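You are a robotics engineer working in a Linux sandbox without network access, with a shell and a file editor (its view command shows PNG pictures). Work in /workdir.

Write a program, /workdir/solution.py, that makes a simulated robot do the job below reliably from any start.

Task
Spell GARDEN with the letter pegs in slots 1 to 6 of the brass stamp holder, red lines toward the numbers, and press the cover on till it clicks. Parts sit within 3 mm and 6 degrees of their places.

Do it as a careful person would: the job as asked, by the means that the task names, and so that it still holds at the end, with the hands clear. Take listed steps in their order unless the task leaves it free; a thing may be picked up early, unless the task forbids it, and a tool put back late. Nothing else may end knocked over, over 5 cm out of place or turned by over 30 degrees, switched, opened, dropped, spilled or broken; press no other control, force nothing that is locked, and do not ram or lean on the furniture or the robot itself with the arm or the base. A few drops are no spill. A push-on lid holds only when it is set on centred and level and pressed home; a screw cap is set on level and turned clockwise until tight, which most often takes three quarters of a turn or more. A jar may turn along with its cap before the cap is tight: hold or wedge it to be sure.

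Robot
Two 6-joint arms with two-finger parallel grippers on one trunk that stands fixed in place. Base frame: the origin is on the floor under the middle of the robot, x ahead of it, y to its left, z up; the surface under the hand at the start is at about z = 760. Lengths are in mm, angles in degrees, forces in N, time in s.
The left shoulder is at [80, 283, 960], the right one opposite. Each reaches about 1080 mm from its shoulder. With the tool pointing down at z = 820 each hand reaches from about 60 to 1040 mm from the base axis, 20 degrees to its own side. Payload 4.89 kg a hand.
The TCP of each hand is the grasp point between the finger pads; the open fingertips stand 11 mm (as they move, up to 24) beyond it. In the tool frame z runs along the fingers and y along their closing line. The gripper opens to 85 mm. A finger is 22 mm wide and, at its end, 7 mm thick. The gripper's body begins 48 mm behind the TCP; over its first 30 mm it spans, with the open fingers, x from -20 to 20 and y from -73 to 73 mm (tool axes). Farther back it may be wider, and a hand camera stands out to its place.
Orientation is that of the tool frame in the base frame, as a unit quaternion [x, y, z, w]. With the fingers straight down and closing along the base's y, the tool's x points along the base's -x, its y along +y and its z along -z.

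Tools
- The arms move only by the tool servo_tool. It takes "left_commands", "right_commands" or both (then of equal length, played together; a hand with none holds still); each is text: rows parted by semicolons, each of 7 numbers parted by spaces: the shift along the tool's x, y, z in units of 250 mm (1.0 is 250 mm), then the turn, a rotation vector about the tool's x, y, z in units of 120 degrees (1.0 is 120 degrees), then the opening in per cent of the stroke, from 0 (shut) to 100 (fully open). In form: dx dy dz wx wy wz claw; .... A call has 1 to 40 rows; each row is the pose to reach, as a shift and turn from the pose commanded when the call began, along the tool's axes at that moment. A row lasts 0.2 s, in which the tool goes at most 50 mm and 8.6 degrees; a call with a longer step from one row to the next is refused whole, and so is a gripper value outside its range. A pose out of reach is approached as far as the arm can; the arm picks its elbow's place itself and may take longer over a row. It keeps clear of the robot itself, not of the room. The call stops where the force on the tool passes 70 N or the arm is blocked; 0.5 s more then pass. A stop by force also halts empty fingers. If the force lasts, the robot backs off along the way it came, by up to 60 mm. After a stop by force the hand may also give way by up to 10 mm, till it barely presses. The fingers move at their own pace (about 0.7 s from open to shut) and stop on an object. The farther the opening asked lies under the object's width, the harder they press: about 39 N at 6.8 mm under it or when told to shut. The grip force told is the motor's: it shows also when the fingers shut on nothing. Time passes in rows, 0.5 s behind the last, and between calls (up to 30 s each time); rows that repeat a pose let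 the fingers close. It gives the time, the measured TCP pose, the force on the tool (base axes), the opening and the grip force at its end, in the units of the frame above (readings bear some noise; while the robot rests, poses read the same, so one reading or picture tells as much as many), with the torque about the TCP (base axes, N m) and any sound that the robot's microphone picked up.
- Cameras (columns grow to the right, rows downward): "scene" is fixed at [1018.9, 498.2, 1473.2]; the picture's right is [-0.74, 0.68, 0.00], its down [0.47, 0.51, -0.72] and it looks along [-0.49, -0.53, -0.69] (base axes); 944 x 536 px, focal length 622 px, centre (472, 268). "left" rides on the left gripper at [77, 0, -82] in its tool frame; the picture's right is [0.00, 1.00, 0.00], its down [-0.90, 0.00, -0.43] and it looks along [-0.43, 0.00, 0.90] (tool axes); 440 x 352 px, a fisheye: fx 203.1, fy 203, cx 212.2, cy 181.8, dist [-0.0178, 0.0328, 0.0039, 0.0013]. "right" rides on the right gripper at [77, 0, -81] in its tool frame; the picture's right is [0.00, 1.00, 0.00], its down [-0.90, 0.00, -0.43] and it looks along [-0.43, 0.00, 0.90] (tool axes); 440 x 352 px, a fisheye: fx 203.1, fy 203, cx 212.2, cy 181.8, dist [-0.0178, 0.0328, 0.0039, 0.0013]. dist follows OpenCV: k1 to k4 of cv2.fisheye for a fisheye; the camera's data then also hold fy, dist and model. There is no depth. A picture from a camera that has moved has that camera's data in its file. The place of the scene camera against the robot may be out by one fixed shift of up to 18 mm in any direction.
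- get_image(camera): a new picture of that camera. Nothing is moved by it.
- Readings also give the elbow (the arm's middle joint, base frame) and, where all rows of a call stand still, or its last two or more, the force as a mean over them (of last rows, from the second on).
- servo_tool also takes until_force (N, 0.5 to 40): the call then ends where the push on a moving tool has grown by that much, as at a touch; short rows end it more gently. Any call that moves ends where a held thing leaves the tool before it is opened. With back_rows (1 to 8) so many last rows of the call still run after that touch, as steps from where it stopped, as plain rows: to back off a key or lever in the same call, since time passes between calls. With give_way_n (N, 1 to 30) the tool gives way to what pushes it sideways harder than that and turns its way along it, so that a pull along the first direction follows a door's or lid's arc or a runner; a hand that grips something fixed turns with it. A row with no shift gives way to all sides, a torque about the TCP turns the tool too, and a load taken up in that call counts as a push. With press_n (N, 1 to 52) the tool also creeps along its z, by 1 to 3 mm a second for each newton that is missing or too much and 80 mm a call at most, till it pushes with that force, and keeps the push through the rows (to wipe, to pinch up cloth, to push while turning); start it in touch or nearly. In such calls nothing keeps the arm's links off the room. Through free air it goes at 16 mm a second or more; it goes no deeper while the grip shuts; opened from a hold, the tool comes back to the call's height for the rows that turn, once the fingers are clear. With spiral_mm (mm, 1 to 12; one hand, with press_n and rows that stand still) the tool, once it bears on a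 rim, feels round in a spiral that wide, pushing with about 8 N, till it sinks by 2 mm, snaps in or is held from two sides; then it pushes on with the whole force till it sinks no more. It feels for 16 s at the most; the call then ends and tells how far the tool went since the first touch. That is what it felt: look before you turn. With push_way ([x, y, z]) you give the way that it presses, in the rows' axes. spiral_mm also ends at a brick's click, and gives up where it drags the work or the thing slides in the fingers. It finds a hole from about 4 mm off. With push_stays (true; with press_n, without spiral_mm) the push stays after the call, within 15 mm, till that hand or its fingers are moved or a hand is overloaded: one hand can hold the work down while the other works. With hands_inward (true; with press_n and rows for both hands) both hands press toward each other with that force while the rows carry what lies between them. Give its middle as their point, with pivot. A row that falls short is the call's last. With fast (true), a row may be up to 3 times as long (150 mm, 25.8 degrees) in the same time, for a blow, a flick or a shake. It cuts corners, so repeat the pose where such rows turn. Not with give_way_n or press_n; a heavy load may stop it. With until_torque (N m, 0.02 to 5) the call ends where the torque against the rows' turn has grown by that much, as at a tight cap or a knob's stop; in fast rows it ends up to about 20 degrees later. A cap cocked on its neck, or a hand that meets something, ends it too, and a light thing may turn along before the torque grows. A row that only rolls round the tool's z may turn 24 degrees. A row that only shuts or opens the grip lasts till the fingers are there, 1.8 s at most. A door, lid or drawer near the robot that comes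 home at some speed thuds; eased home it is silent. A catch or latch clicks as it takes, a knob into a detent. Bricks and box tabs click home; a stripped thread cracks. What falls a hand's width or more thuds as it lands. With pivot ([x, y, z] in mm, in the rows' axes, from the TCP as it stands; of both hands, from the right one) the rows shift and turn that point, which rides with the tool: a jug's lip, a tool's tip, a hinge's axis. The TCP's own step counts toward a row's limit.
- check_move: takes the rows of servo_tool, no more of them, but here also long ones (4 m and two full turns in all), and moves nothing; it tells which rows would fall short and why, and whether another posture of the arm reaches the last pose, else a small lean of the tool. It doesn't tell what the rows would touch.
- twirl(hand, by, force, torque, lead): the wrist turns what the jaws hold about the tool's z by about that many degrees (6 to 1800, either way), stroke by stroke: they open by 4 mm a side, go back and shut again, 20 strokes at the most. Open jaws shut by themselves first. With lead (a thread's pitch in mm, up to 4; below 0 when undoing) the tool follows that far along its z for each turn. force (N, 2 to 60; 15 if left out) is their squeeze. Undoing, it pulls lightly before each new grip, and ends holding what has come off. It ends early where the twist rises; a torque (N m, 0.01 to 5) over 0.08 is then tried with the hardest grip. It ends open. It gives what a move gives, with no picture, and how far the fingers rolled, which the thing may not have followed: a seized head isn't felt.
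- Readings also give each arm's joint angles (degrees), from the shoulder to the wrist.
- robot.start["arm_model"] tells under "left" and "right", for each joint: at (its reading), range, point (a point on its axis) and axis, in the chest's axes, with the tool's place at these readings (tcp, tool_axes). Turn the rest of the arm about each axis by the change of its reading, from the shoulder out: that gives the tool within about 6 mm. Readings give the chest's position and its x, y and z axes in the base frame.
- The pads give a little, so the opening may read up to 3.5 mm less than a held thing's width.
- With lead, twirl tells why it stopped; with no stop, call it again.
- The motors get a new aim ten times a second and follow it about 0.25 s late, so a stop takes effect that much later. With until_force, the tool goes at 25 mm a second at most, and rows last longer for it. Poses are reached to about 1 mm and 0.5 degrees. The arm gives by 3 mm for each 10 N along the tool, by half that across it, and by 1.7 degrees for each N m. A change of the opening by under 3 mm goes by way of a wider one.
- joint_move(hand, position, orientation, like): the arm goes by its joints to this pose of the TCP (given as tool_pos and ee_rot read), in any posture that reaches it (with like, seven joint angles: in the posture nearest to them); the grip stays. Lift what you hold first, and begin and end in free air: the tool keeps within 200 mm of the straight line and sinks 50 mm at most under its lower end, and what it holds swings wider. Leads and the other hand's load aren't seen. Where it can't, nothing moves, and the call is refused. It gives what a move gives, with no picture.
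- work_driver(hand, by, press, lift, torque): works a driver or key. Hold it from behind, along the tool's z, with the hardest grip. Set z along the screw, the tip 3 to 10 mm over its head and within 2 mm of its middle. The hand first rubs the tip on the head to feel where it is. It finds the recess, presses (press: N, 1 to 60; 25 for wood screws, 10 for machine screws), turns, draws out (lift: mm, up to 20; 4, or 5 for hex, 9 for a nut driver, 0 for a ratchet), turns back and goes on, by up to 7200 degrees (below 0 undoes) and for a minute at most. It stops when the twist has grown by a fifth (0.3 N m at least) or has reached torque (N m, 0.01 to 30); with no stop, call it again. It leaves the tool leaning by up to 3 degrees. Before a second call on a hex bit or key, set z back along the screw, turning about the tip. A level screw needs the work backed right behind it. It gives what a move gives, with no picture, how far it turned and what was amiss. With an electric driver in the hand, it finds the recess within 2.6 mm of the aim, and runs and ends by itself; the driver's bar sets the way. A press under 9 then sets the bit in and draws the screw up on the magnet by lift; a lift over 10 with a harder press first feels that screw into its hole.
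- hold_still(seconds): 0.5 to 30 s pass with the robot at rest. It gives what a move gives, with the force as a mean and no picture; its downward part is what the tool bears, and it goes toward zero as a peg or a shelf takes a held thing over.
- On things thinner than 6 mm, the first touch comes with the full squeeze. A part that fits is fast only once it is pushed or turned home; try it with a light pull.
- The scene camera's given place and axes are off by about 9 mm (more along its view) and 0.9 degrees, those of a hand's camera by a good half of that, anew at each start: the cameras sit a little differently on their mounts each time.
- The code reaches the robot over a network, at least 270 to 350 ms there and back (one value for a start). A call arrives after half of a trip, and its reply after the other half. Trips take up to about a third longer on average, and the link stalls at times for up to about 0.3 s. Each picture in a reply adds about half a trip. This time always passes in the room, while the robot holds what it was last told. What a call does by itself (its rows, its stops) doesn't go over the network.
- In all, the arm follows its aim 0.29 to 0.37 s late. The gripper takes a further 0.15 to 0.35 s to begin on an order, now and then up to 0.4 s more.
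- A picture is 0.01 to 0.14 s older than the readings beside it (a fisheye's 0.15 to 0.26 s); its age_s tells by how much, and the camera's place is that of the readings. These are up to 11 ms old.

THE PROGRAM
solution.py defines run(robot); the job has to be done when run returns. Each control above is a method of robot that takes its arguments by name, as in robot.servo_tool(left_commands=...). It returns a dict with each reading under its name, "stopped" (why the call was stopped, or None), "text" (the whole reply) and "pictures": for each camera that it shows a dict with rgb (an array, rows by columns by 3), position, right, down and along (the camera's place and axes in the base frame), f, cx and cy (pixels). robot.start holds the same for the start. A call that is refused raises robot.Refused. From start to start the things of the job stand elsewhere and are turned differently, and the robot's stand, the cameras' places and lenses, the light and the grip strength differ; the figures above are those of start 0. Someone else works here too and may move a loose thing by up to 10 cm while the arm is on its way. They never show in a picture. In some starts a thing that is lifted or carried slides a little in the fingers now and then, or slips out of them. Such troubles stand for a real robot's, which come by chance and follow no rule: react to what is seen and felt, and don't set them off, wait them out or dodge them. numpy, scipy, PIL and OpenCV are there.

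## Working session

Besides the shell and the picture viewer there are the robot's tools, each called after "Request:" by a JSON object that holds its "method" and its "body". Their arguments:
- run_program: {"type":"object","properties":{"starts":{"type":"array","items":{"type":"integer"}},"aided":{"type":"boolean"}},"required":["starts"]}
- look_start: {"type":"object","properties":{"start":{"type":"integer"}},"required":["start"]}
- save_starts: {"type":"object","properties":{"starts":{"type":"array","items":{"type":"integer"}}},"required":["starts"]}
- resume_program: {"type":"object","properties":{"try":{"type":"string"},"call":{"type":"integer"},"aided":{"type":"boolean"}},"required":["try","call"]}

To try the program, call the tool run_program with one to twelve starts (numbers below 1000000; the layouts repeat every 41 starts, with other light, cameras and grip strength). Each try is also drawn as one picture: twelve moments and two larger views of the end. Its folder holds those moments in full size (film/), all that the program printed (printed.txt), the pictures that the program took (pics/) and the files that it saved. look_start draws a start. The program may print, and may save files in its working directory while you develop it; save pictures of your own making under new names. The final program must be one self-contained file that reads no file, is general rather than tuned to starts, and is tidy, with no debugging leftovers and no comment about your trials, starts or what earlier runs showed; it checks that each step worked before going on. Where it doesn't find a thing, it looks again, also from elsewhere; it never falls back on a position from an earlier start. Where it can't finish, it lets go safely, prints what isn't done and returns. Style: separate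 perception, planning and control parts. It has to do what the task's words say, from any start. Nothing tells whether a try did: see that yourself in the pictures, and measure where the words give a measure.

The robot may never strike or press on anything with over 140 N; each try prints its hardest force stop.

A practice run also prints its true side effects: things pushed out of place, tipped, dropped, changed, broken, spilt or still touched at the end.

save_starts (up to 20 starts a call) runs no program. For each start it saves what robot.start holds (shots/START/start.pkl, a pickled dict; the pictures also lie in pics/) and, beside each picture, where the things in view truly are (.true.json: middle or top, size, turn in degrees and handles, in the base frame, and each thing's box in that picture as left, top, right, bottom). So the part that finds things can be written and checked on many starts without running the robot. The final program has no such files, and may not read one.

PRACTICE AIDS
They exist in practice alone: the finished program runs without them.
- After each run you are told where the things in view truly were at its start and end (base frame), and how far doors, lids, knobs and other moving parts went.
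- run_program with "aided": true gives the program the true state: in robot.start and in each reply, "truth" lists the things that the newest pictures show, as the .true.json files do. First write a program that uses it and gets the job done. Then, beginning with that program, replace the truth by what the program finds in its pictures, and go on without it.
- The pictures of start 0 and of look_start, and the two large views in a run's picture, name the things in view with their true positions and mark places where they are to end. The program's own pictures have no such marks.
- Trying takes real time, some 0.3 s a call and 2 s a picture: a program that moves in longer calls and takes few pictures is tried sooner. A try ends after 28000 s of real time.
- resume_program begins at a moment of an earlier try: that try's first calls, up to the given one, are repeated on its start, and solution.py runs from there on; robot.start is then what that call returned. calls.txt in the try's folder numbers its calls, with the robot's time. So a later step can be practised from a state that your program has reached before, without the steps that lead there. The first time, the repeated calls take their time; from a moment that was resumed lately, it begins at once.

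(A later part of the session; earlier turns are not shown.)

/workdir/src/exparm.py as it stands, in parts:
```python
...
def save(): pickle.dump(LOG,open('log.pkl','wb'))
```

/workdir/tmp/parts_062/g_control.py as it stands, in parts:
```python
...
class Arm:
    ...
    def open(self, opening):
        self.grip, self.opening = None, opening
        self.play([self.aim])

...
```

Request:
{"method": "run_program", "body": {"starts": [3072,3073,3074,3075,3077,3078,3081,3085,3089,3094,3095,3097]}}

```text
start 3072: the program ran to its end; ended at 835 s after 308 calls; force stops 0; side effects: none; picture: runs/063_start3072/film.png
truly, at the start (base frame, mm): stamp holder middle [698.0, 66.0, 777.0], turned 154.0 degrees; letter g peg middle [626.0, 216.0, 786.0], turned 24.0 degrees; letter a peg middle [760.0, 152.0, 770.0], turned -83.0 degrees; letter r peg middle [596.0, -105.0, 786.0], turned 93.0 degrees; letter d peg middle [596.0, 318.0, 786.0], turned -19.0 degrees; letter e peg middle [676.0, 212.0, 786.0], turned 81.0 degrees; letter n peg middle [829.0, -254.0, 773.0], turned 72.0 degrees; clear cover middle [589.0, -303.0, 789.0], turned 87.0 degrees; letter t peg middle [646.0, 315.0, 786.0], turned 6.0 degrees; letter s peg middle [715.0, 295.0, 786.0], turned -173.0 degrees; first letter board middle [658.0, 285.0, 764.0], turned -78.0 degrees; letter b peg middle [625.0, -190.0, 786.0], turned 93.0 degrees; second letter board middle [680.0, -190.0, 764.0], turned -90.0 degrees; square acrylic block middle [852.0, -122.0, 770.0], turned -77.0 degrees; long lettering stamp middle [852.0, -122.0, 764.0], turned 103.0 degrees
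truly, at the end (base frame, mm): stamp holder middle [698.0, 65.0, 777.0], turned 154.0 degrees; letter g peg middle [746.0, 39.0, 779.0], turned 154.0 degrees; letter a peg middle [726.0, 49.0, 779.0], turned 154.0 degrees; letter r peg middle [706.0, 58.0, 779.0], turned 154.0 degrees; letter d peg middle [687.0, 68.0, 779.0], turned 154.0 degrees; letter e peg middle [667.0, 77.0, 779.0], turned 154.0 degrees; letter n peg middle [647.0, 86.0, 779.0], turned 154.0 degrees; clear cover middle [697.0, 63.0, 805.0], turned 154.0 degrees; letter t peg middle [646.0, 315.0, 786.0], turned 6.0 degrees; first letter board middle [658.0, 285.0, 764.0], turned -78.0 degrees; letter s peg middle [715.0, 295.0, 786.0], turned -173.0 degrees; white tag middle [840.0, -560.0, 760.0], turned -96.0 degrees; letter b peg middle [625.0, -190.0, 786.0], turned 93.0 degrees; second letter board middle [680.0, -190.0, 764.0], turned -90.0 degrees
truly, parts that move: heat tool switch slides from 0 (shut) to 12 (open) mm: 0 at the start, 0 to 0 on the way, 0 at the end
set_letter: the peg is not where it was
set_letter: the right hand lost what it held
set_letter: the right hand lost what it held
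GARDEN is set and the cover has clicked on.

start 3073: the program ran to its end; ended at 653 s after 256 calls; force stops 0; side effects: none; picture: runs/063_start3073/film.png
truly, at the start (base frame, mm): stamp holder middle [690.0, 56.0, 777.0], turned -105.0 degrees; letter g peg middle [587.0, 340.0, 786.0], turned -11.0 degrees; letter a peg middle [749.0, 306.0, 786.0], turned 104.0 degrees; letter r peg middle [681.0, -54.0, 770.0], turned -109.0 degrees; letter d peg middle [785.0, 186.0, 778.0], turned 75.0 degrees; letter e peg middle [684.0, 349.0, 786.0], turned -123.0 degrees; letter n peg middle [693.0, -339.0, 773.0], turned -11.0 degrees; clear cover middle [712.0, -197.0, 793.0], turned -96.0 degrees; letter b peg middle [612.0, -188.0, 786.0], turned 87.0 degrees; letter t peg middle [645.0, 302.0, 786.0], turned -9.0 degrees; letter s peg middle [706.0, 265.0, 786.0], turned 172.0 degrees; second letter board middle [667.0, -193.0, 764.0], turned -96.0 degrees; first letter board middle [649.0, 270.0, 764.0], turned -93.0 degrees; square acrylic block middle [852.0, -122.0, 770.0], turned -77.0 degrees; long lettering stamp middle [852.0, -122.0, 764.0], turned 103.0 degrees
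truly, at the end (base frame, mm): stamp holder middle [690.0, 56.0, 777.0], turned -105.0 degrees; letter g peg middle [707.0, 108.0, 779.0], turned -105.0 degrees; letter a peg middle [701.0, 87.0, 779.0], turned -105.0 degrees; letter r peg middle [696.0, 66.0, 779.0], turned -106.0 degrees; letter d peg middle [690.0, 45.0, 779.0], turned -105.0 degrees; letter e peg middle [684.0, 24.0, 779.0], turned -106.0 degrees; letter n peg middle [678.0, 2.0, 779.0], turned -106.0 degrees; clear cover middle [693.0, 55.0, 805.0], turned -105.0 degrees; letter t peg middle [645.0, 302.0, 786.0], turned -9.0 degrees; first letter board middle [649.0, 270.0, 764.0], turned -93.0 degrees; letter s peg middle [706.0, 265.0, 786.0], turned 172.0 degrees; white tag middle [840.0, -560.0, 760.0], turned -96.0 degrees; letter b peg middle [612.0, -188.0, 786.0], turned 87.0 degrees; second letter board middle [667.0, -193.0, 764.0], turned -96.0 degrees
truly, parts that move: heat tool switch slides from 0 (shut) to 12 (open) mm: 0 at the start, 0 to 0 on the way, 0 at the end
set_letter: the peg is not where it was
set_letter: the left hand lost what it held
GARDEN is set and the cover has clicked on.

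start 3074: the program ran to its end; ended at 696 s after 267 calls; force stops 0; side effects: none; picture: runs/063_start3074/film.png
truly, at the start (base frame, mm): stamp holder middle [657.0, -6.0, 777.0], turned -58.0 degrees; letter g peg middle [729.0, 292.0, 786.0], turned 55.0 degrees; letter a peg middle [581.0, 288.0, 786.0], turned 101.0 degrees; letter r peg middle [594.0, -386.0, 770.0], turned -99.0 degrees; letter d peg middle [638.0, 145.0, 786.0], turned 139.0 degrees; letter e peg middle [741.0, 204.0, 770.0], turned -179.0 degrees; letter n peg middle [752.0, -305.0, 770.0], turned -11.0 degrees; clear cover middle [630.0, -264.0, 793.0], turned 88.0 degrees; letter t peg middle [622.0, 255.0, 786.0], turned -20.0 degrees; letter b peg middle [552.0, -230.0, 786.0], turned 89.0 degrees; letter s peg middle [675.0, 207.0, 786.0], turned 161.0 degrees; second letter board middle [607.0, -234.0, 764.0], turned -94.0 degrees; first letter board middle [619.0, 223.0, 764.0], turned -104.0 degrees; square acrylic block middle [802.0, -172.0, 770.0], turned -77.0 degrees; long lettering stamp middle [802.0, -172.0, 764.0], turned 103.0 degrees; ink pad lid middle [864.0, -278.0, 766.0], turned -4.0 degrees
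truly, at the end (base frame, mm): stamp holder middle [657.0, -6.0, 777.0], turned -58.0 degrees; letter g peg middle [630.0, 41.0, 779.0], turned -58.0 degrees; letter a peg middle [642.0, 23.0, 779.0], turned -58.0 degrees; letter r peg middle [653.0, 4.0, 779.0], turned -58.0 degrees; letter d peg middle [665.0, -14.0, 779.0], turned -58.0 degrees; letter e peg middle [677.0, -33.0, 779.0], turned -58.0 degrees; letter n peg middle [689.0, -51.0, 779.0], turned -58.0 degrees; clear cover middle [659.0, -5.0, 805.0], turned 122.0 degrees; letter t peg middle [622.0, 255.0, 786.0], turned -20.0 degrees; letter b peg middle [552.0, -230.0, 786.0], turned 89.0 degrees; white tag middle [790.0, -610.0, 760.0], turned -96.0 degrees; second letter board middle [607.0, -234.0, 764.0], turned -94.0 degrees; first letter board middle [619.0, 223.0, 764.0], turned -104.0 degrees; letter s peg middle [675.0, 207.0, 786.0], turned 161.0 degrees
truly, parts that move: heat tool switch slides from 0 (shut) to 12 (open) mm: 0 at the start, 0 to 0 on the way, 0 at the end
set_letter: the peg is not where it was
GARDEN is set and the cover has clicked on.

start 3075: the program ran to its end; ended at 687 s after 260 calls; force stops 0; side effects: none; picture: runs/063_start3075/film.png
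truly, at the start (base frame, mm): stamp holder middle [720.0, -21.0, 777.0], turned -105.0 degrees; letter g peg middle [828.0, 206.0, 773.0], turned -172.0 degrees; letter a peg middle [733.0, 104.0, 770.0], turned 60.0 degrees; letter r peg middle [641.0, -420.0, 778.0], turned 174.0 degrees; letter d peg middle [647.0, 323.0, 786.0], turned 104.0 degrees; letter e peg middle [628.0, 158.0, 786.0], turned -81.0 degrees; letter n peg middle [623.0, -198.0, 786.0], turned -52.0 degrees; clear cover middle [713.0, -245.0, 793.0], turned -93.0 degrees; letter b peg middle [613.0, -240.0, 786.0], turned 90.0 degrees; letter t peg middle [671.0, 269.0, 786.0], turned 3.0 degrees; second letter board middle [668.0, -243.0, 764.0], turned -93.0 degrees; letter s peg middle [738.0, 245.0, 786.0], turned -176.0 degrees; first letter board middle [681.0, 238.0, 764.0], turned -81.0 degrees; square acrylic block middle [852.0, -172.0, 770.0], turned -77.0 degrees; long lettering stamp middle [852.0, -172.0, 764.0], turned 103.0 degrees
truly, at the end (base frame, mm): stamp holder middle [720.0, -21.0, 777.0], turned -105.0 degrees; letter g peg middle [737.0, 31.0, 779.0], turned -105.0 degrees; letter a peg middle [731.0, 10.0, 779.0], turned -105.0 degrees; letter r peg middle [726.0, -11.0, 779.0], turned -105.0 degrees; letter d peg middle [720.0, -33.0, 779.0], turned -105.0 degrees; letter e peg middle [714.0, -54.0, 779.0], turned -105.0 degrees; letter n peg middle [709.0, -75.0, 779.0], turned -105.0 degrees; clear cover middle [723.0, -22.0, 805.0], turned -105.0 degrees; letter b peg middle [613.0, -240.0, 786.0], turned 90.0 degrees; letter t peg middle [671.0, 269.0, 786.0], turned 3.0 degrees; second letter board middle [668.0, -243.0, 764.0], turned -93.0 degrees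; first letter board middle [681.0, 238.0, 764.0], turned -81.0 degrees; white tag middle [840.0, -610.0, 760.0], turned -96.0 degrees; letter s peg middle [738.0, 245.0, 786.0], turned -176.0 degrees
truly, parts that move: heat tool switch slides from 0 (shut) to 12 (open) mm: 0 at the start, 0 to 0 on the way, 0 at the end
GARDEN is set and the cover has clicked on.

start 3077: the program ran to its end; ended at 576 s after 224 calls; force stops 0; side effects: none; picture: runs/063_start3077/film.png
truly, at the start (base frame, mm): stamp holder middle [657.0, 85.0, 777.0], turned -73.0 degrees; letter g peg middle [726.0, 341.0, 786.0], turned 7.0 degrees; letter a peg middle [540.0, 309.0, 786.0], turned -144.0 degrees; letter r peg middle [539.0, -29.0, 778.0], turned 25.0 degrees; letter d peg middle [548.0, 250.0, 786.0], turned -51.0 degrees; letter e peg middle [698.0, 174.0, 773.0], turned -171.0 degrees; letter n peg middle [569.0, -251.0, 786.0], turned 83.0 degrees; clear cover middle [694.0, -251.0, 789.0], turned -32.0 degrees; letter t peg middle [626.0, 370.0, 786.0], turned -14.0 degrees; letter s peg middle [683.0, 328.0, 786.0], turned 167.0 degrees; first letter board middle [626.0, 338.0, 764.0], turned -98.0 degrees; letter b peg middle [553.0, -155.0, 786.0], turned 83.0 degrees; second letter board middle [607.0, -165.0, 764.0], turned -100.0 degrees; square acrylic block middle [802.0, -72.0, 770.0], turned -77.0 degrees; long lettering stamp middle [802.0, -72.0, 764.0], turned 103.0 degrees; ink pad lid middle [864.0, -178.0, 766.0], turned -4.0 degrees
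truly, at the end (base frame, mm): stamp holder middle [656.0, 84.0, 777.0], turned -72.0 degrees; letter g peg middle [642.0, 137.0, 779.0], turned -72.0 degrees; letter a peg middle [649.0, 116.0, 779.0], turned -72.0 degrees; letter r peg middle [656.0, 95.0, 779.0], turned -72.0 degrees; letter d peg middle [663.0, 74.0, 779.0], turned -72.0 degrees; letter e peg middle [669.0, 54.0, 779.0], turned -72.0 degrees; letter n peg middle [676.0, 32.0, 779.0], turned -72.0 degrees; clear cover middle [659.0, 85.0, 805.0], turned -72.0 degrees; letter t peg middle [626.0, 370.0, 786.0], turned -14.0 degrees; first letter board middle [626.0, 338.0, 764.0], turned -98.0 degrees; letter s peg middle [683.0, 328.0, 786.0], turned 167.0 degrees; white tag middle [790.0, -510.0, 760.0], turned -96.0 degrees; letter b peg middle [553.0, -156.0, 786.0], turned 83.0 degrees; second letter board middle [607.0, -165.0, 764.0], turned -100.0 degrees; heat tool middle [910.0, -508.0, 788.0], turned -90.0 degrees
truly, parts that move: heat tool switch slides from 0 (shut) to 12 (open) mm: 0 at the start, 0 to 0 on the way, 0 at the end
set_letter: the left hand lost what it held
set_letter: the right hand lost what it held
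GARDEN is set and the cover has clicked on.

start 3078: the program ran to its end; ended at 616 s after 237 calls; force stops 0; side effects: none; picture: runs/063_start3078/film.png
truly, at the start (base frame, mm): stamp holder middle [629.0, 54.0, 777.0], turned -80.0 degrees; letter g peg middle [577.0, 248.0, 786.0], turned -176.0 degrees; letter a peg middle [731.0, 224.0, 786.0], turned 60.0 degrees; letter r peg middle [752.0, -248.0, 770.0], turned 2.0 degrees; letter d peg middle [603.0, 365.0, 786.0], turned 86.0 degrees; letter e peg middle [516.0, 159.0, 778.0], turned -150.0 degrees; letter n peg middle [589.0, -313.0, 770.0], turned 68.0 degrees; clear cover middle [629.0, -75.0, 793.0], turned 0.0 degrees; letter t peg middle [623.0, 317.0, 786.0], turned -1.0 degrees; letter s peg middle [689.0, 289.0, 786.0], turned -180.0 degrees; first letter board middle [631.0, 285.0, 764.0], turned -85.0 degrees; letter b peg middle [559.0, -159.0, 786.0], turned 85.0 degrees; second letter board middle [613.0, -167.0, 764.0], turned -98.0 degrees; square acrylic block middle [802.0, -122.0, 770.0], turned -77.0 degrees; long lettering stamp middle [802.0, -122.0, 764.0], turned 103.0 degrees; No 7 number stamp middle [991.0, 378.0, 769.0], turned -80.0 degrees
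truly, at the end (base frame, mm): stamp holder middle [629.0, 54.0, 777.0], turned -79.0 degrees; letter g peg middle [622.0, 109.0, 779.0], turned -80.0 degrees; letter a peg middle [626.0, 87.0, 779.0], turned -79.0 degrees; letter r peg middle [629.0, 65.0, 779.0], turned -79.0 degrees; letter d peg middle [634.0, 44.0, 779.0], turned -79.0 degrees; letter e peg middle [637.0, 22.0, 779.0], turned -79.0 degrees; letter n peg middle [642.0, 0.0, 779.0], turned -80.0 degrees; clear cover middle [632.0, 55.0, 805.0], turned -79.0 degrees; letter t peg middle [623.0, 317.0, 786.0], turned -1.0 degrees; first letter board middle [631.0, 285.0, 764.0], turned -85.0 degrees; letter s peg middle [689.0, 289.0, 786.0], turned -180.0 degrees; white tag middle [790.0, -560.0, 760.0], turned -96.0 degrees; letter b peg middle [559.0, -159.0, 786.0], turned 85.0 degrees; second letter board middle [613.0, -167.0, 764.0], turned -98.0 degrees; heat tool switch middle [910.0, -571.0, 820.0], slid to 0.0 (shut 0.0, open 12.0)
truly, parts that move: heat tool switch slides from 0 (shut) to 12 (open) mm: 0 at the start, 0 to 0 on the way, 0 at the end
GARDEN is set and the cover has clicked on.

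start 3081: the program ran to its end; ended at 502 s after 196 calls; force stops 0; side effects: none; picture: runs/063_start3081/film.png
truly, at the start (base frame, mm): stamp holder middle [677.0, -46.0, 777.0], turned 146.0 degrees; letter g peg middle [799.0, 290.0, 771.0], turned 7.0 degrees; letter a peg middle [757.0, 114.0, 778.0], turned -124.0 degrees; letter r peg middle [541.0, -173.0, 770.0], turned -179.0 degrees; letter d peg middle [663.0, 334.0, 786.0], turned 143.0 degrees; letter e peg middle [749.0, 307.0, 786.0], turned 102.0 degrees; letter n peg middle [712.0, -210.0, 786.0], turned 105.0 degrees; clear cover middle [755.0, -337.0, 789.0], turned -41.0 degrees; letter b peg middle [624.0, -261.0, 786.0], turned 93.0 degrees; second letter board middle [679.0, -261.0, 764.0], turned -90.0 degrees; letter t peg middle [664.0, 293.0, 786.0], turned -1.0 degrees; letter s peg middle [730.0, 265.0, 786.0], turned -180.0 degrees; first letter board middle [672.0, 261.0, 764.0], turned -85.0 degrees; square acrylic block middle [852.0, -172.0, 770.0], turned -77.0 degrees; long lettering stamp middle [852.0, -172.0, 764.0], turned 103.0 degrees; ink pad lid middle [914.0, -278.0, 766.0], turned -4.0 degrees
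truly, at the end (base frame, mm): stamp holder middle [677.0, -46.0, 777.0], turned 146.0 degrees; letter g peg middle [721.0, -79.0, 779.0], turned 146.0 degrees; letter a peg middle [702.0, -67.0, 779.0], turned 146.0 degrees; letter r peg middle [684.0, -55.0, 779.0], turned 147.0 degrees; letter d peg middle [666.0, -42.0, 779.0], turned 146.0 degrees; letter e peg middle [648.0, -30.0, 779.0], turned 146.0 degrees; letter n peg middle [629.0, -18.0, 779.0], turned 146.0 degrees; clear cover middle [675.0, -49.0, 805.0], turned -34.0 degrees; letter t peg middle [664.0, 293.0, 786.0], turned -1.0 degrees; letter b peg middle [624.0, -261.0, 786.0], turned 93.0 degrees; first letter board middle [672.0, 261.0, 764.0], turned -85.0 degrees; second letter board middle [679.0, -261.0, 764.0], turned -90.0 degrees; letter s peg middle [730.0, 265.0, 786.0], turned -180.0 degrees; white tag middle [840.0, -610.0, 760.0], turned -96.0 degrees
GARDEN is set and the cover has clicked on.

start 3085: the program ran to its end; ended at 594 s after 230 calls; force stops 0; side effects: none; picture: runs/063_start3085/film.png
truly, at the start (base frame, mm): stamp holder middle [667.0, -63.0, 777.0], turned -77.0 degrees; letter g peg middle [691.0, 66.0, 778.0], turned -84.0 degrees; letter a peg middle [655.0, 281.0, 786.0], turned -104.0 degrees; letter r peg middle [562.0, -146.0, 770.0], turned 81.0 degrees; letter d peg middle [744.0, 145.0, 778.0], turned 41.0 degrees; letter e peg middle [598.0, 329.0, 770.0], turned 129.0 degrees; letter n peg middle [483.0, -273.0, 773.0], turned -87.0 degrees; clear cover middle [702.0, -352.0, 789.0], turned -7.0 degrees; letter s peg middle [673.0, 186.0, 786.0], turned -169.0 degrees; letter t peg middle [604.0, 201.0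, 786.0], turned 10.0 degrees; letter b peg middle [575.0, -290.0, 786.0], turned 93.0 degrees; first letter board middle [617.0, 171.0, 764.0], turned -74.0 degrees; second letter board middle [630.0, -290.0, 764.0], turned -90.0 degrees; square acrylic block middle [802.0, -222.0, 770.0], turned -77.0 degrees; long lettering stamp middle [802.0, -222.0, 764.0], turned 103.0 degrees; ink pad lid middle [864.0, -328.0, 766.0], turned -4.0 degrees
truly, at the end (base frame, mm): stamp holder middle [667.0, -64.0, 777.0], turned -77.0 degrees; letter g peg middle [658.0, -9.0, 779.0], turned -77.0 degrees; letter a peg middle [663.0, -31.0, 779.0], turned -77.0 degrees; letter r peg middle [668.0, -53.0, 779.0], turned -78.0 degrees; letter d peg middle [673.0, -74.0, 779.0], turned -77.0 degrees; letter e peg middle [677.0, -95.0, 779.0], turned -77.0 degrees; letter n peg middle [682.0, -117.0, 779.0], turned -78.0 degrees; clear cover middle [670.0, -63.0, 805.0], turned -77.0 degrees; letter b peg middle [575.0, -290.0, 786.0], turned 93.0 degrees; second letter board middle [630.0, -290.0, 764.0], turned -90.0 degrees; white tag middle [790.0, -660.0, 760.0], turned -96.0 degrees; letter t peg middle [604.0, 201.0, 786.0], turned 10.0 degrees; letter s peg middle [673.0, 186.0, 786.0], turned -169.0 degrees; first letter board middle [617.0, 171.0, 764.0], turned -74.0 degrees
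truly, parts that move: blocks drawer slides from 0 (shut) to 125 (open) mm: 0 at the start, 0 to 0 on the way, 0 at the end; inks drawer slides from 0 (shut) to 125 (open) mm: 0 at the start, 0 to 0 on the way, 0 at the end
GARDEN is set and the cover has clicked on.

start 3089: the program ran to its end; ended at 563 s after 223 calls; force stops 0; side effects: none; picture: runs/063_start3089/film.png
truly, at the start (base frame, mm): stamp holder middle [636.0, -61.0, 777.0], turned -145.0 degrees; letter g peg middle [701.0, 45.0, 770.0], turned -93.0 degrees; letter a peg middle [552.0, 215.0, 786.0], turned 72.0 degrees; letter r peg middle [521.0, -229.0, 786.0], turned 163.0 degrees; letter d peg middle [664.0, 57.0, 778.0], turned 6.0 degrees; letter e peg middle [763.0, 201.0, 772.0], turned 0.0 degrees; letter n peg middle [519.0, -331.0, 786.0], turned -145.0 degrees; clear cover middle [650.0, -381.0, 789.0], turned 66.0 degrees; letter t peg middle [620.0, 216.0, 786.0], turned -3.0 degrees; first letter board middle [626.0, 184.0, 764.0], turned -87.0 degrees; letter b peg middle [535.0, -275.0, 786.0], turned 94.0 degrees; letter s peg middle [684.0, 185.0, 786.0], turned 178.0 degrees; second letter board middle [590.0, -274.0, 764.0], turned -89.0 degrees; square acrylic block middle [802.0, -222.0, 770.0], turned -77.0 degrees; ink pad lid middle [864.0, -328.0, 766.0], turned -4.0 degrees; long lettering stamp middle [802.0, -222.0, 764.0], turned 103.0 degrees
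truly, at the end (base frame, mm): stamp holder middle [637.0, -61.0, 777.0], turned -145.0 degrees; letter g peg middle [683.0, -32.0, 779.0], turned -145.0 degrees; letter a peg middle [665.0, -45.0, 779.0], turned -145.0 degrees; letter r peg middle [647.0, -57.0, 779.0], turned -145.0 degrees; letter d peg middle [629.0, -70.0, 779.0], turned -145.0 degrees; letter e peg middle [611.0, -83.0, 779.0], turned -145.0 degrees; letter n peg middle [593.0, -96.0, 779.0], turned -145.0 degrees; clear cover middle [638.0, -64.0, 805.0], turned 35.0 degrees; letter b peg middle [535.0, -275.0, 786.0], turned 94.0 degrees; second letter board middle [590.0, -274.0, 764.0], turned -89.0 degrees; letter t peg middle [620.0, 216.0, 786.0], turned -3.0 degrees; white tag middle [790.0, -660.0, 760.0], turned -96.0 degrees; first letter board middle [626.0, 184.0, 764.0], turned -87.0 degrees; letter s peg middle [684.0, 185.0, 786.0], turned 178.0 degrees
GARDEN is set and the cover has clicked on.

start 3094: the program ran to its end; ended at 593 s after 230 calls; force stops 0; side effects: none; picture: runs/063_start3094/film.png
truly, at the start (base frame, mm): stamp holder middle [650.0, -58.0, 777.0], turned -21.0 degrees; letter g peg middle [624.0, 84.0, 770.0], turned -86.0 degrees; letter a peg middle [574.0, 59.0, 778.0], turned 88.0 degrees; letter r peg middle [609.0, -192.0, 786.0], turned -132.0 degrees; letter d peg middle [560.0, 213.0, 786.0], turned -111.0 degrees; letter e peg middle [633.0, 47.0, 778.0], turned -172.0 degrees; letter n peg middle [702.0, -191.0, 786.0], turned -158.0 degrees; clear cover middle [745.0, -359.0, 789.0], turned 155.0 degrees; letter b peg middle [575.0, -290.0, 786.0], turned 93.0 degrees; second letter board middle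 [630.0, -290.0, 764.0], turned -90.0 degrees; letter t peg middle [628.0, 244.0, 786.0], turned -16.0 degrees; letter s peg middle [684.0, 199.0, 786.0], turned 165.0 degrees; first letter board middle [627.0, 211.0, 764.0], turned -100.0 degrees; square acrylic block middle [802.0, -222.0, 770.0], turned -77.0 degrees; long lettering stamp middle [802.0, -222.0, 764.0], turned 103.0 degrees; ink pad lid middle [864.0, -328.0, 766.0], turned -4.0 degrees
truly, at the end (base frame, mm): stamp holder middle [585.0, 10.0, 777.0], turned -11.0 degrees; letter g peg middle [532.0, 24.0, 779.0], turned -11.0 degrees; letter a peg middle [554.0, 19.0, 779.0], turned -11.0 degrees; letter r peg middle [575.0, 15.0, 779.0], turned -11.0 degrees; letter d peg middle [597.0, 11.0, 779.0], turned -11.0 degrees; letter e peg middle [618.0, 6.0, 779.0], turned -11.0 degrees; letter n peg middle [640.0, 2.0, 779.0], turned -10.0 degrees; clear cover middle [586.0, 13.0, 805.0], turned 169.0 degrees; letter b peg middle [575.0, -290.0, 786.0], turned 93.0 degrees; second letter board middle [630.0, -290.0, 764.0], turned -90.0 degrees; letter t peg middle [628.0, 244.0, 786.0], turned -16.0 degrees; white tag middle [790.0, -660.0, 760.0], turned -96.0 degrees; first letter board middle [627.0, 211.0, 764.0], turned -100.0 degrees; letter s peg middle [684.0, 199.0, 786.0], turned 165.0 degrees
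GARDEN is set and the cover has clicked on.

start 3095: the program ran to its end; ended at 564 s after 227 calls; force stops 0; side effects: none; picture: runs/063_start3095/film.png
truly, at the start (base frame, mm): stamp holder middle [700.0, -75.0, 777.0], turned -89.0 degrees; letter g peg middle [730.0, 178.0, 770.0], turned 176.0 degrees; letter a peg middle [696.0, 74.0, 786.0], turned 165.0 degrees; letter r peg middle [585.0, -182.0, 778.0], turned -173.0 degrees; letter d peg middle [605.0, 252.0, 786.0], turned -111.0 degrees; letter e peg middle [645.0, 296.0, 773.0], turned 20.0 degrees; letter n peg middle [607.0, -305.0, 786.0], turned 177.0 degrees; clear cover middle [654.0, -328.0, 793.0], turned -81.0 degrees; letter t peg middle [603.0, 184.0, 786.0], turned -11.0 degrees; letter s peg middle [662.0, 145.0, 786.0], turned 170.0 degrees; letter b peg middle [555.0, -343.0, 786.0], turned 102.0 degrees; second letter board middle [610.0, -335.0, 764.0], turned -81.0 degrees; first letter board middle [605.0, 152.0, 764.0], turned -95.0 degrees; square acrylic block middle [802.0, -222.0, 770.0], turned -77.0 degrees; long lettering stamp middle [802.0, -222.0, 764.0], turned 103.0 degrees; ink pad lid middle [864.0, -328.0, 766.0], turned -4.0 degrees
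truly, at the end (base frame, mm): stamp holder middle [699.0, -75.0, 777.0], turned -89.0 degrees; letter g peg middle [701.0, -20.0, 779.0], turned -89.0 degrees; letter a peg middle [701.0, -43.0, 779.0], turned -89.0 degrees; letter r peg middle [702.0, -65.0, 779.0], turned -89.0 degrees; letter d peg middle [702.0, -86.0, 779.0], turned -89.0 degrees; letter e peg middle [703.0, -108.0, 779.0], turned -89.0 degrees; letter n peg middle [702.0, -130.0, 779.0], turned -90.0 degrees; clear cover middle [702.0, -75.0, 805.0], turned -89.0 degrees; letter b peg middle [555.0, -343.0, 786.0], turned 102.0 degrees; second letter board middle [610.0, -335.0, 764.0], turned -81.0 degrees; white tag middle [790.0, -660.0, 760.0], turned -96.0 degrees; letter t peg middle [603.0, 184.0, 786.0], turned -11.0 degrees; first letter board middle [605.0, 152.0, 764.0], turned -95.0 degrees
GARDEN is set and the cover has clicked on.

start 3097: the program ran to its end; ended at 590 s after 235 calls; force stops 0; side effects: none; picture: runs/063_start3097/film.png
truly, at the start (base frame, mm): stamp holder middle [675.0, -81.0, 777.0], turned 137.0 degrees; letter g peg middle [645.0, 277.0, 786.0], turned -84.0 degrees; letter a peg middle [821.0, 232.0, 773.0], turned -169.0 degrees; letter r peg middle [605.0, -340.0, 786.0], turned 90.0 degrees; letter d peg middle [541.0, 110.0, 773.0], turned 93.0 degrees; letter e peg middle [707.0, 105.0, 786.0], turned 56.0 degrees; letter n peg middle [534.0, -193.0, 770.0], turned 174.0 degrees; clear cover middle [730.0, -309.0, 793.0], turned -85.0 degrees; letter b peg middle [625.0, -290.0, 786.0], turned 93.0 degrees; letter t peg middle [680.0, 231.0, 786.0], turned -6.0 degrees; second letter board middle [680.0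, -290.0, 764.0], turned -90.0 degrees; first letter board middle [685.0, 199.0, 764.0], turned -90.0 degrees; letter s peg middle [743.0, 197.0, 786.0], turned 175.0 degrees; square acrylic block middle [852.0, -222.0, 770.0], turned -77.0 degrees; long lettering stamp middle [852.0, -222.0, 764.0], turned 103.0 degrees
truly, at the end (base frame, mm): stamp holder middle [674.0, -81.0, 777.0], turned 137.0 degrees; letter g peg middle [713.0, -121.0, 779.0], turned 138.0 degrees; letter a peg middle [697.0, -105.0, 779.0], turned 138.0 degrees; letter r peg middle [680.0, -91.0, 779.0], turned 137.0 degrees; letter d peg middle [664.0, -75.0, 779.0], turned 138.0 degrees; letter e peg middle [648.0, -60.0, 779.0], turned 137.0 degrees; letter n peg middle [632.0, -46.0, 779.0], turned 137.0 degrees; clear cover middle [672.0, -83.0, 805.0], turned -42.0 degrees; letter b peg middle [625.0, -290.0, 786.0], turned 93.0 degrees; second letter board middle [680.0, -290.0, 764.0], turned -90.0 degrees; letter t peg middle [680.0, 231.0, 786.0], turned -6.0 degrees; white tag middle [840.0, -660.0, 760.0], turned -96.0 degrees; first letter board middle [685.0, 199.0, 764.0], turned -90.0 degrees
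GARDEN is set and the cover has clicked on.
```

```bash
cd /workdir && cmp solution.py tmp/solution_062.py && echo same && wc -l solution.py && python -m py_compile solution.py && echo compiles && ls && sed -n 1,60p measure.py
```

```text
same
2051 solution.py
compiles
__pycache__
build.sh
buildd.sh
buildf.sh
check.py
crop.py
debug_tail.py
dev.py
ed.py
explib.py
faults.py
faults2.py
lab.py
measure.py
mkexp.py
mkres.py
mont.py
parts
pics
rep.py
runs
shots
solution.py
src
start0
t1.py
t10.py
t11.py
t12.py
t13.py
t14.py
t15.py
t16.py
t17.py
t18.py
t19.py
t2.py
t20.py
t21.py
t22.py
t23.py
t24.py
t25.py
t26.py
t27.py
t28.py
t29.py
t3.py
t30.py
t31.py
t32.py
t33.py
t34.py
t35.py
t36.py
t37.py
t38.py
t39.py
t4.py
t40.py
t41.py
t42.py
t43.py
t44.py
t45.py
t46.py
t47.py
t48.py
t49.py
t5.py
t50.py
t51.py
t52.py
t53.py
t54.py
t55.py
t56.py
t57.py
t58.py
t59.py
t6.py
t60.py
t61.py
t62.py
t63.py
t64.py
t65.py
t66.py
t67.py
t7.py
t8.py
t9.py
tmp
truth.py
vis0.py
"""stdin rows: start hx hy hyaw | 6 x (x y z yaw) | cover x y z yaw"""
import sys,numpy as np
for line in sys.stdin:
    v=np.array(line.split(),float)
    if not len(v): continue
    s,(hx,hy,ha),P,c=v[0],v[1:4],v[4:28].reshape(6,4),v[28:]
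    a=np.radians(ha); x=np.array([np.cos(a),np.sin(a)]); y=np.array([-x[1],x[0]]); o=np.array([hx,hy])+3*y
    e=max(np.hypot(*(P[i,:2]-o-x*(i-2.5)*22)) for i in range(6)); z=abs(P[:,2]-779).max(); t=abs((P[:,3]-ha+180)%360-180).max()
    ce=np.hypot(*(c[:2]-o)); ct=abs((c[3]-ha+90)%180-90)
    print(int(s),'pegs %.1f mm dz %.0f %.0f deg | cover %.1f mm z %.0f %.0f deg'%(e,z,t,ce,c[2],ct),'OK' if max(e,z,ce)<3 and max(t,ct)<6 and c[2]<807 else 'FAIL')
```

```bash
cd /workdir && ls -dt */ | head -20; ls -d tries/* 2>/dev/null | tail -30; grep -nE "truth|open\(|pickle|imwrite|np\.save|TODO|DEBUG" solution.py | head
```

```text
__pycache__/
runs/
tmp/
shots/
parts/
src/
pics/
start0/
1468:            self.open(self.grip.width)
1513:    def open(self, opening):
1519:        self.open(grip.width - 12)
1843:        arm.open(opening)
```

```bash
cd /workdir && ls runs | tail -26; d=$(ls -d runs/* | tail -1); ls $d | head -30; ls -R $d | head -60
```

```text
061_start3043
061_start3055
062_start3060
062_start3061
062_start3062
062_start3063
062_start3064
062_start3065
062_start3066
062_start3067
062_start3068
062_start3069
062_start3070
062_start3096
063_start3072
063_start3073
063_start3074
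063_start3075
063_start3077
063_start3078
063_start3081
063_start3085
063_start3089
063_start3094
063_start3095
063_start3097
calls.txt
film
film.png
pics
printed.txt
solution.py
runs/063_start3097:
calls.txt
film
film.png
pics
printed.txt
solution.py

runs/063_start3097/film:
00_0s.png
01_24s.png
02_49s.png
03_66s.png
04_97s.png
05_155s.png
06_201s.png
07_261s.png
08_325s.png
09_386s.png
10_480s.png
11_590s.png

runs/063_start3097/pics:
000_left.json
000_left.png
000_right.json
000_right.png
000_scene.json
000_scene.png
004_left.json
004_left.png
006_left.json
006_left.png
009_left.json
009_left.png
011_left.json
011_left.png
014_left.json
014_left.png
016_left.json
016_left.png
019_left.json
019_left.png
022_left.json
022_left.png
026_left.json
026_left.png
029_left.json
029_left.png
031_left.json
031_left.png
034_left.json
034_left.png
036_left.json
036_left.png
039_left.json
039_left.png
041_left.json
041_left.png
045_right.json
```

View /workdir/runs/063_start3097/film.png

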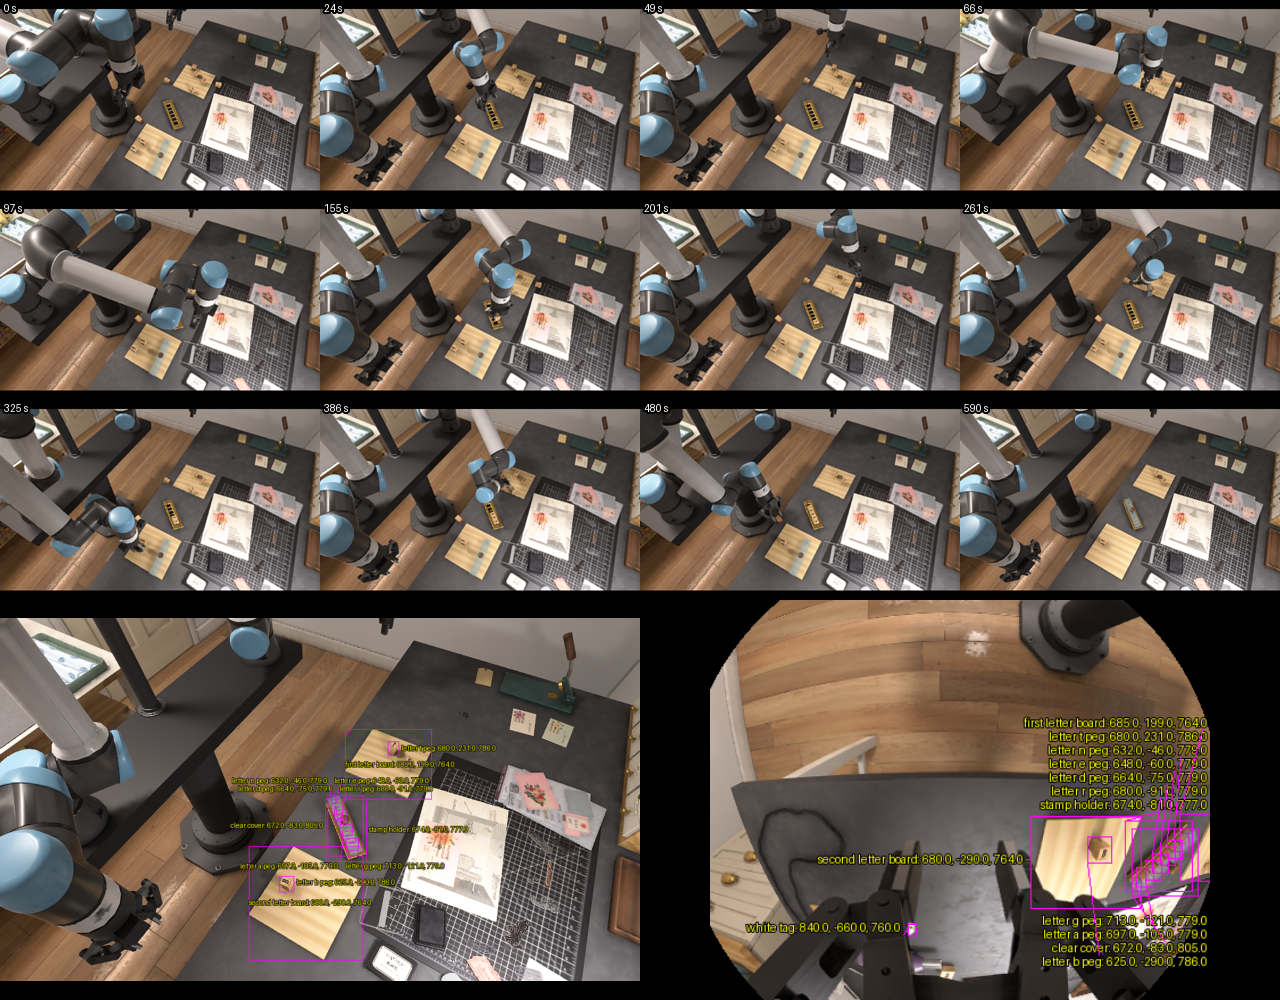

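View /workdir/runs/063_start3094/film.png

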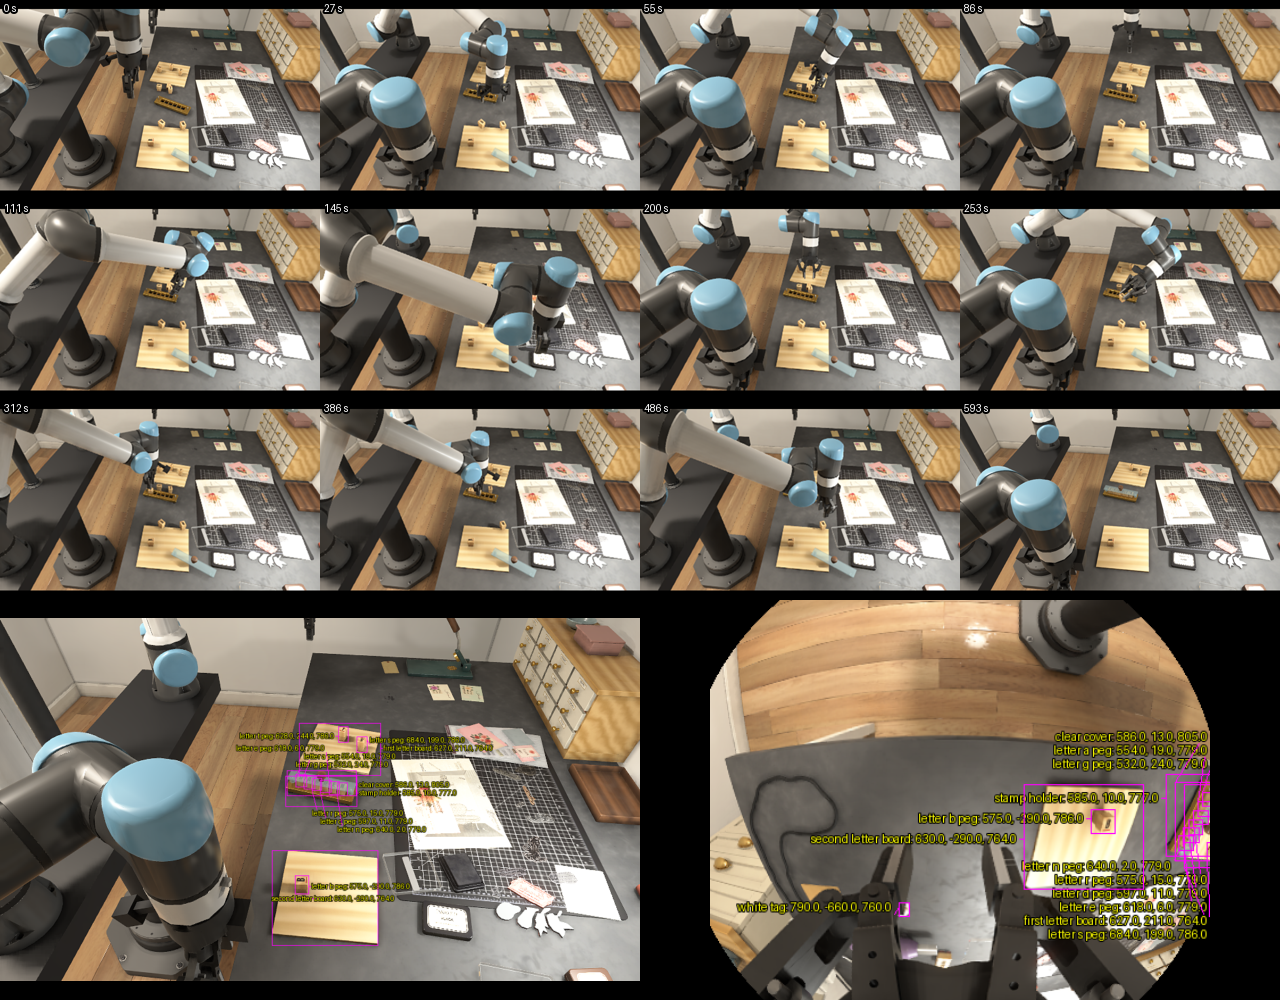

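```bash
cd /workdir && for d in runs/062_* runs/063_*; do echo "== $d  $(cmp -s $d/solution.py solution.py && echo same-file)"; cat $d/printed.txt | cut -c1-200; done
```

```text
== runs/062_start3060  same-file
GARDEN is set and the cover has clicked on.
== runs/062_start3061  same-file
GARDEN is set and the cover has clicked on.
== runs/062_start3062  same-file
GARDEN is set and the cover has clicked on.
== runs/062_start3063  same-file
GARDEN is set and the cover has clicked on.
== runs/062_start3064  same-file
set_letter: the peg is not where it was
GARDEN is set and the cover has clicked on.
== runs/062_start3065  same-file
GARDEN is set and the cover has clicked on.
== runs/062_start3066  same-file
set_letter: the peg is not where it was
set_cover: the right hand lost what it held
set_cover: the right hand lost what it held
GARDEN is set and the cover has clicked on.
== runs/062_start3067  same-file
set_letter: the left hand lost what it held
GARDEN is set and the cover has clicked on.
== runs/062_start3068  same-file
GARDEN is set and the cover has clicked on.
== runs/062_start3069  same-file
GARDEN is set and the cover has clicked on.
== runs/062_start3070  same-file
GARDEN is set and the cover has clicked on.
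== runs/062_start3096  same-file
set_letter: the right hand lost what it held
set_letter: the left hand lost what it held
set_letter: the left hand lost what it held
set_letter: the right hand lost what it held
GARDEN is set and the cover has clicked on.
== runs/063_start3072  same-file
set_letter: the peg is not where it was
set_letter: the right hand lost what it held
set_letter: the right hand lost what it held
GARDEN is set and the cover has clicked on.
== runs/063_start3073  same-file
set_letter: the peg is not where it was
set_letter: the left hand lost what it held
GARDEN is set and the cover has clicked on.
== runs/063_start3074  same-file
set_letter: the peg is not where it was
GARDEN is set and the cover has clicked on.
== runs/063_start3075  same-file
GARDEN is set and the cover has clicked on.
== runs/063_start3077  same-file
set_letter: the left hand lost what it held
set_letter: the right hand lost what it held
GARDEN is set and the cover has clicked on.
== runs/063_start3078  same-file
GARDEN is set and the cover has clicked on.
== runs/063_start3081  same-file
GARDEN is set and the cover has clicked on.
== runs/063_start3085  same-file
GARDEN is set and the cover has clicked on.
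== runs/063_start3089  same-file
GARDEN is set and the cover has clicked on.
== runs/063_start3094  same-file
GARDEN is set and the cover has clicked on.
== runs/063_start3095  same-file
GARDEN is set and the cover has clicked on.
== runs/063_start3097  same-file
GARDEN is set and the cover has clicked on.
```

```bash
cd /workdir && for s in 063_start3094 062_start3065 062_start3096; do echo "== $s"; head -16 runs/$s/calls.txt | cut -c1-220; ls runs/$s/film; ls runs/$s/pics | grep png | head -12 | tr '\n' ' '; echo; done
python - <<'E'
from PIL import Image, ImageDraw
import glob
rows=['063_start3094','062_start3065','062_start3096']
W,H=472,268
m=Image.new('RGB',(W*4,H*3))
for r,s in enumerate(rows):
    f=sorted(glob.glob(f'runs/{s}/film/*.png'))
    for c,p in enumerate([f[0],f[1],f[2],f[-1]]):
        im=Image.open(p).convert('RGB').resize((W,H)); ImageDraw.Draw(im).text((4,14),s+' '+p.split('/')[-1],fill='yellow'); m.paste(im,(c*W,r*H))
m.save('tmp/holder_moves.png')
E
```

```text
== 063_start3094
1 2.7 s servo_tool
2 5.3 s servo_tool
3 5.7 s get_image
4 8.2 s servo_tool
5 8.6 s get_image
6 10.8 s servo_tool
7 11.2 s get_image
8 14.1 s servo_tool
9 14.4 s get_image
10 17.5 s servo_tool
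11 17.9 s get_image
12 21.8 s servo_tool
13 22.2 s get_image
14 27.0 s servo_tool
15 27.4 s get_image
16 32.9 s servo_tool
00_0s.png
01_27s.png
02_55s.png
03_86s.png
04_111s.png
05_145s.png
06_200s.png
07_253s.png
08_312s.png
09_386s.png
10_486s.png
11_593s.png
000_left.png 000_right.png 000_scene.png 004_left.png 006_left.png 009_left.png 011_left.png 014_left.png 016_left.png 019_left.png 023_left.png 026_left.png 
== 062_start3065
1 3.3 s servo_tool
2 6.5 s servo_tool
3 6.8 s get_image
4 9.1 s servo_tool
5 9.4 s get_image
6 11.6 s servo_tool
7 11.9 s get_image
8 14.7 s servo_tool
9 15.0 s get_image
10 17.9 s servo_tool
11 18.2 s get_image
12 22.4 s servo_tool
13 22.7 s get_image
14 27.9 s servo_tool
15 28.2 s get_image
16 33.6 s servo_tool
00_0s.png
01_28s.png
02_54s.png
03_79s.png
04_103s.png
05_134s.png
06_195s.png
07_253s.png
08_325s.png
09_382s.png
10_477s.png
11_564s.png
000_left.png 000_right.png 000_scene.png 004_left.png 006_left.png 009_left.png 011_left.png 014_left.png 016_left.png 019_left.png 023_left.png 026_left.png 
== 062_start3096
1 3.1 s servo_tool
2 5.9 s servo_tool
3 6.2 s get_image
4 8.5 s servo_tool
5 8.8 s get_image
6 10.9 s servo_tool
7 11.2 s get_image
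8 13.9 s servo_tool
9 14.2 s get_image
10 17.2 s servo_tool
11 17.5 s get_image
12 21.7 s servo_tool
13 22.0 s get_image
14 27.1 s servo_tool
15 27.4 s get_image
16 32.9 s servo_tool
00_0s.png
01_27s.png
02_68s.png
03_95s.png
04_140s.png
05_204s.png
06_296s.png
07_374s.png
08_522s.png
09_654s.png
10_850s.png
11_944s.png
000_left.png 000_right.png 000_scene.png 004_left.png 006_left.png 009_left.png 011_left.png 014_left.png 016_left.png 019_left.png 023_left.png 026_left.png 
```

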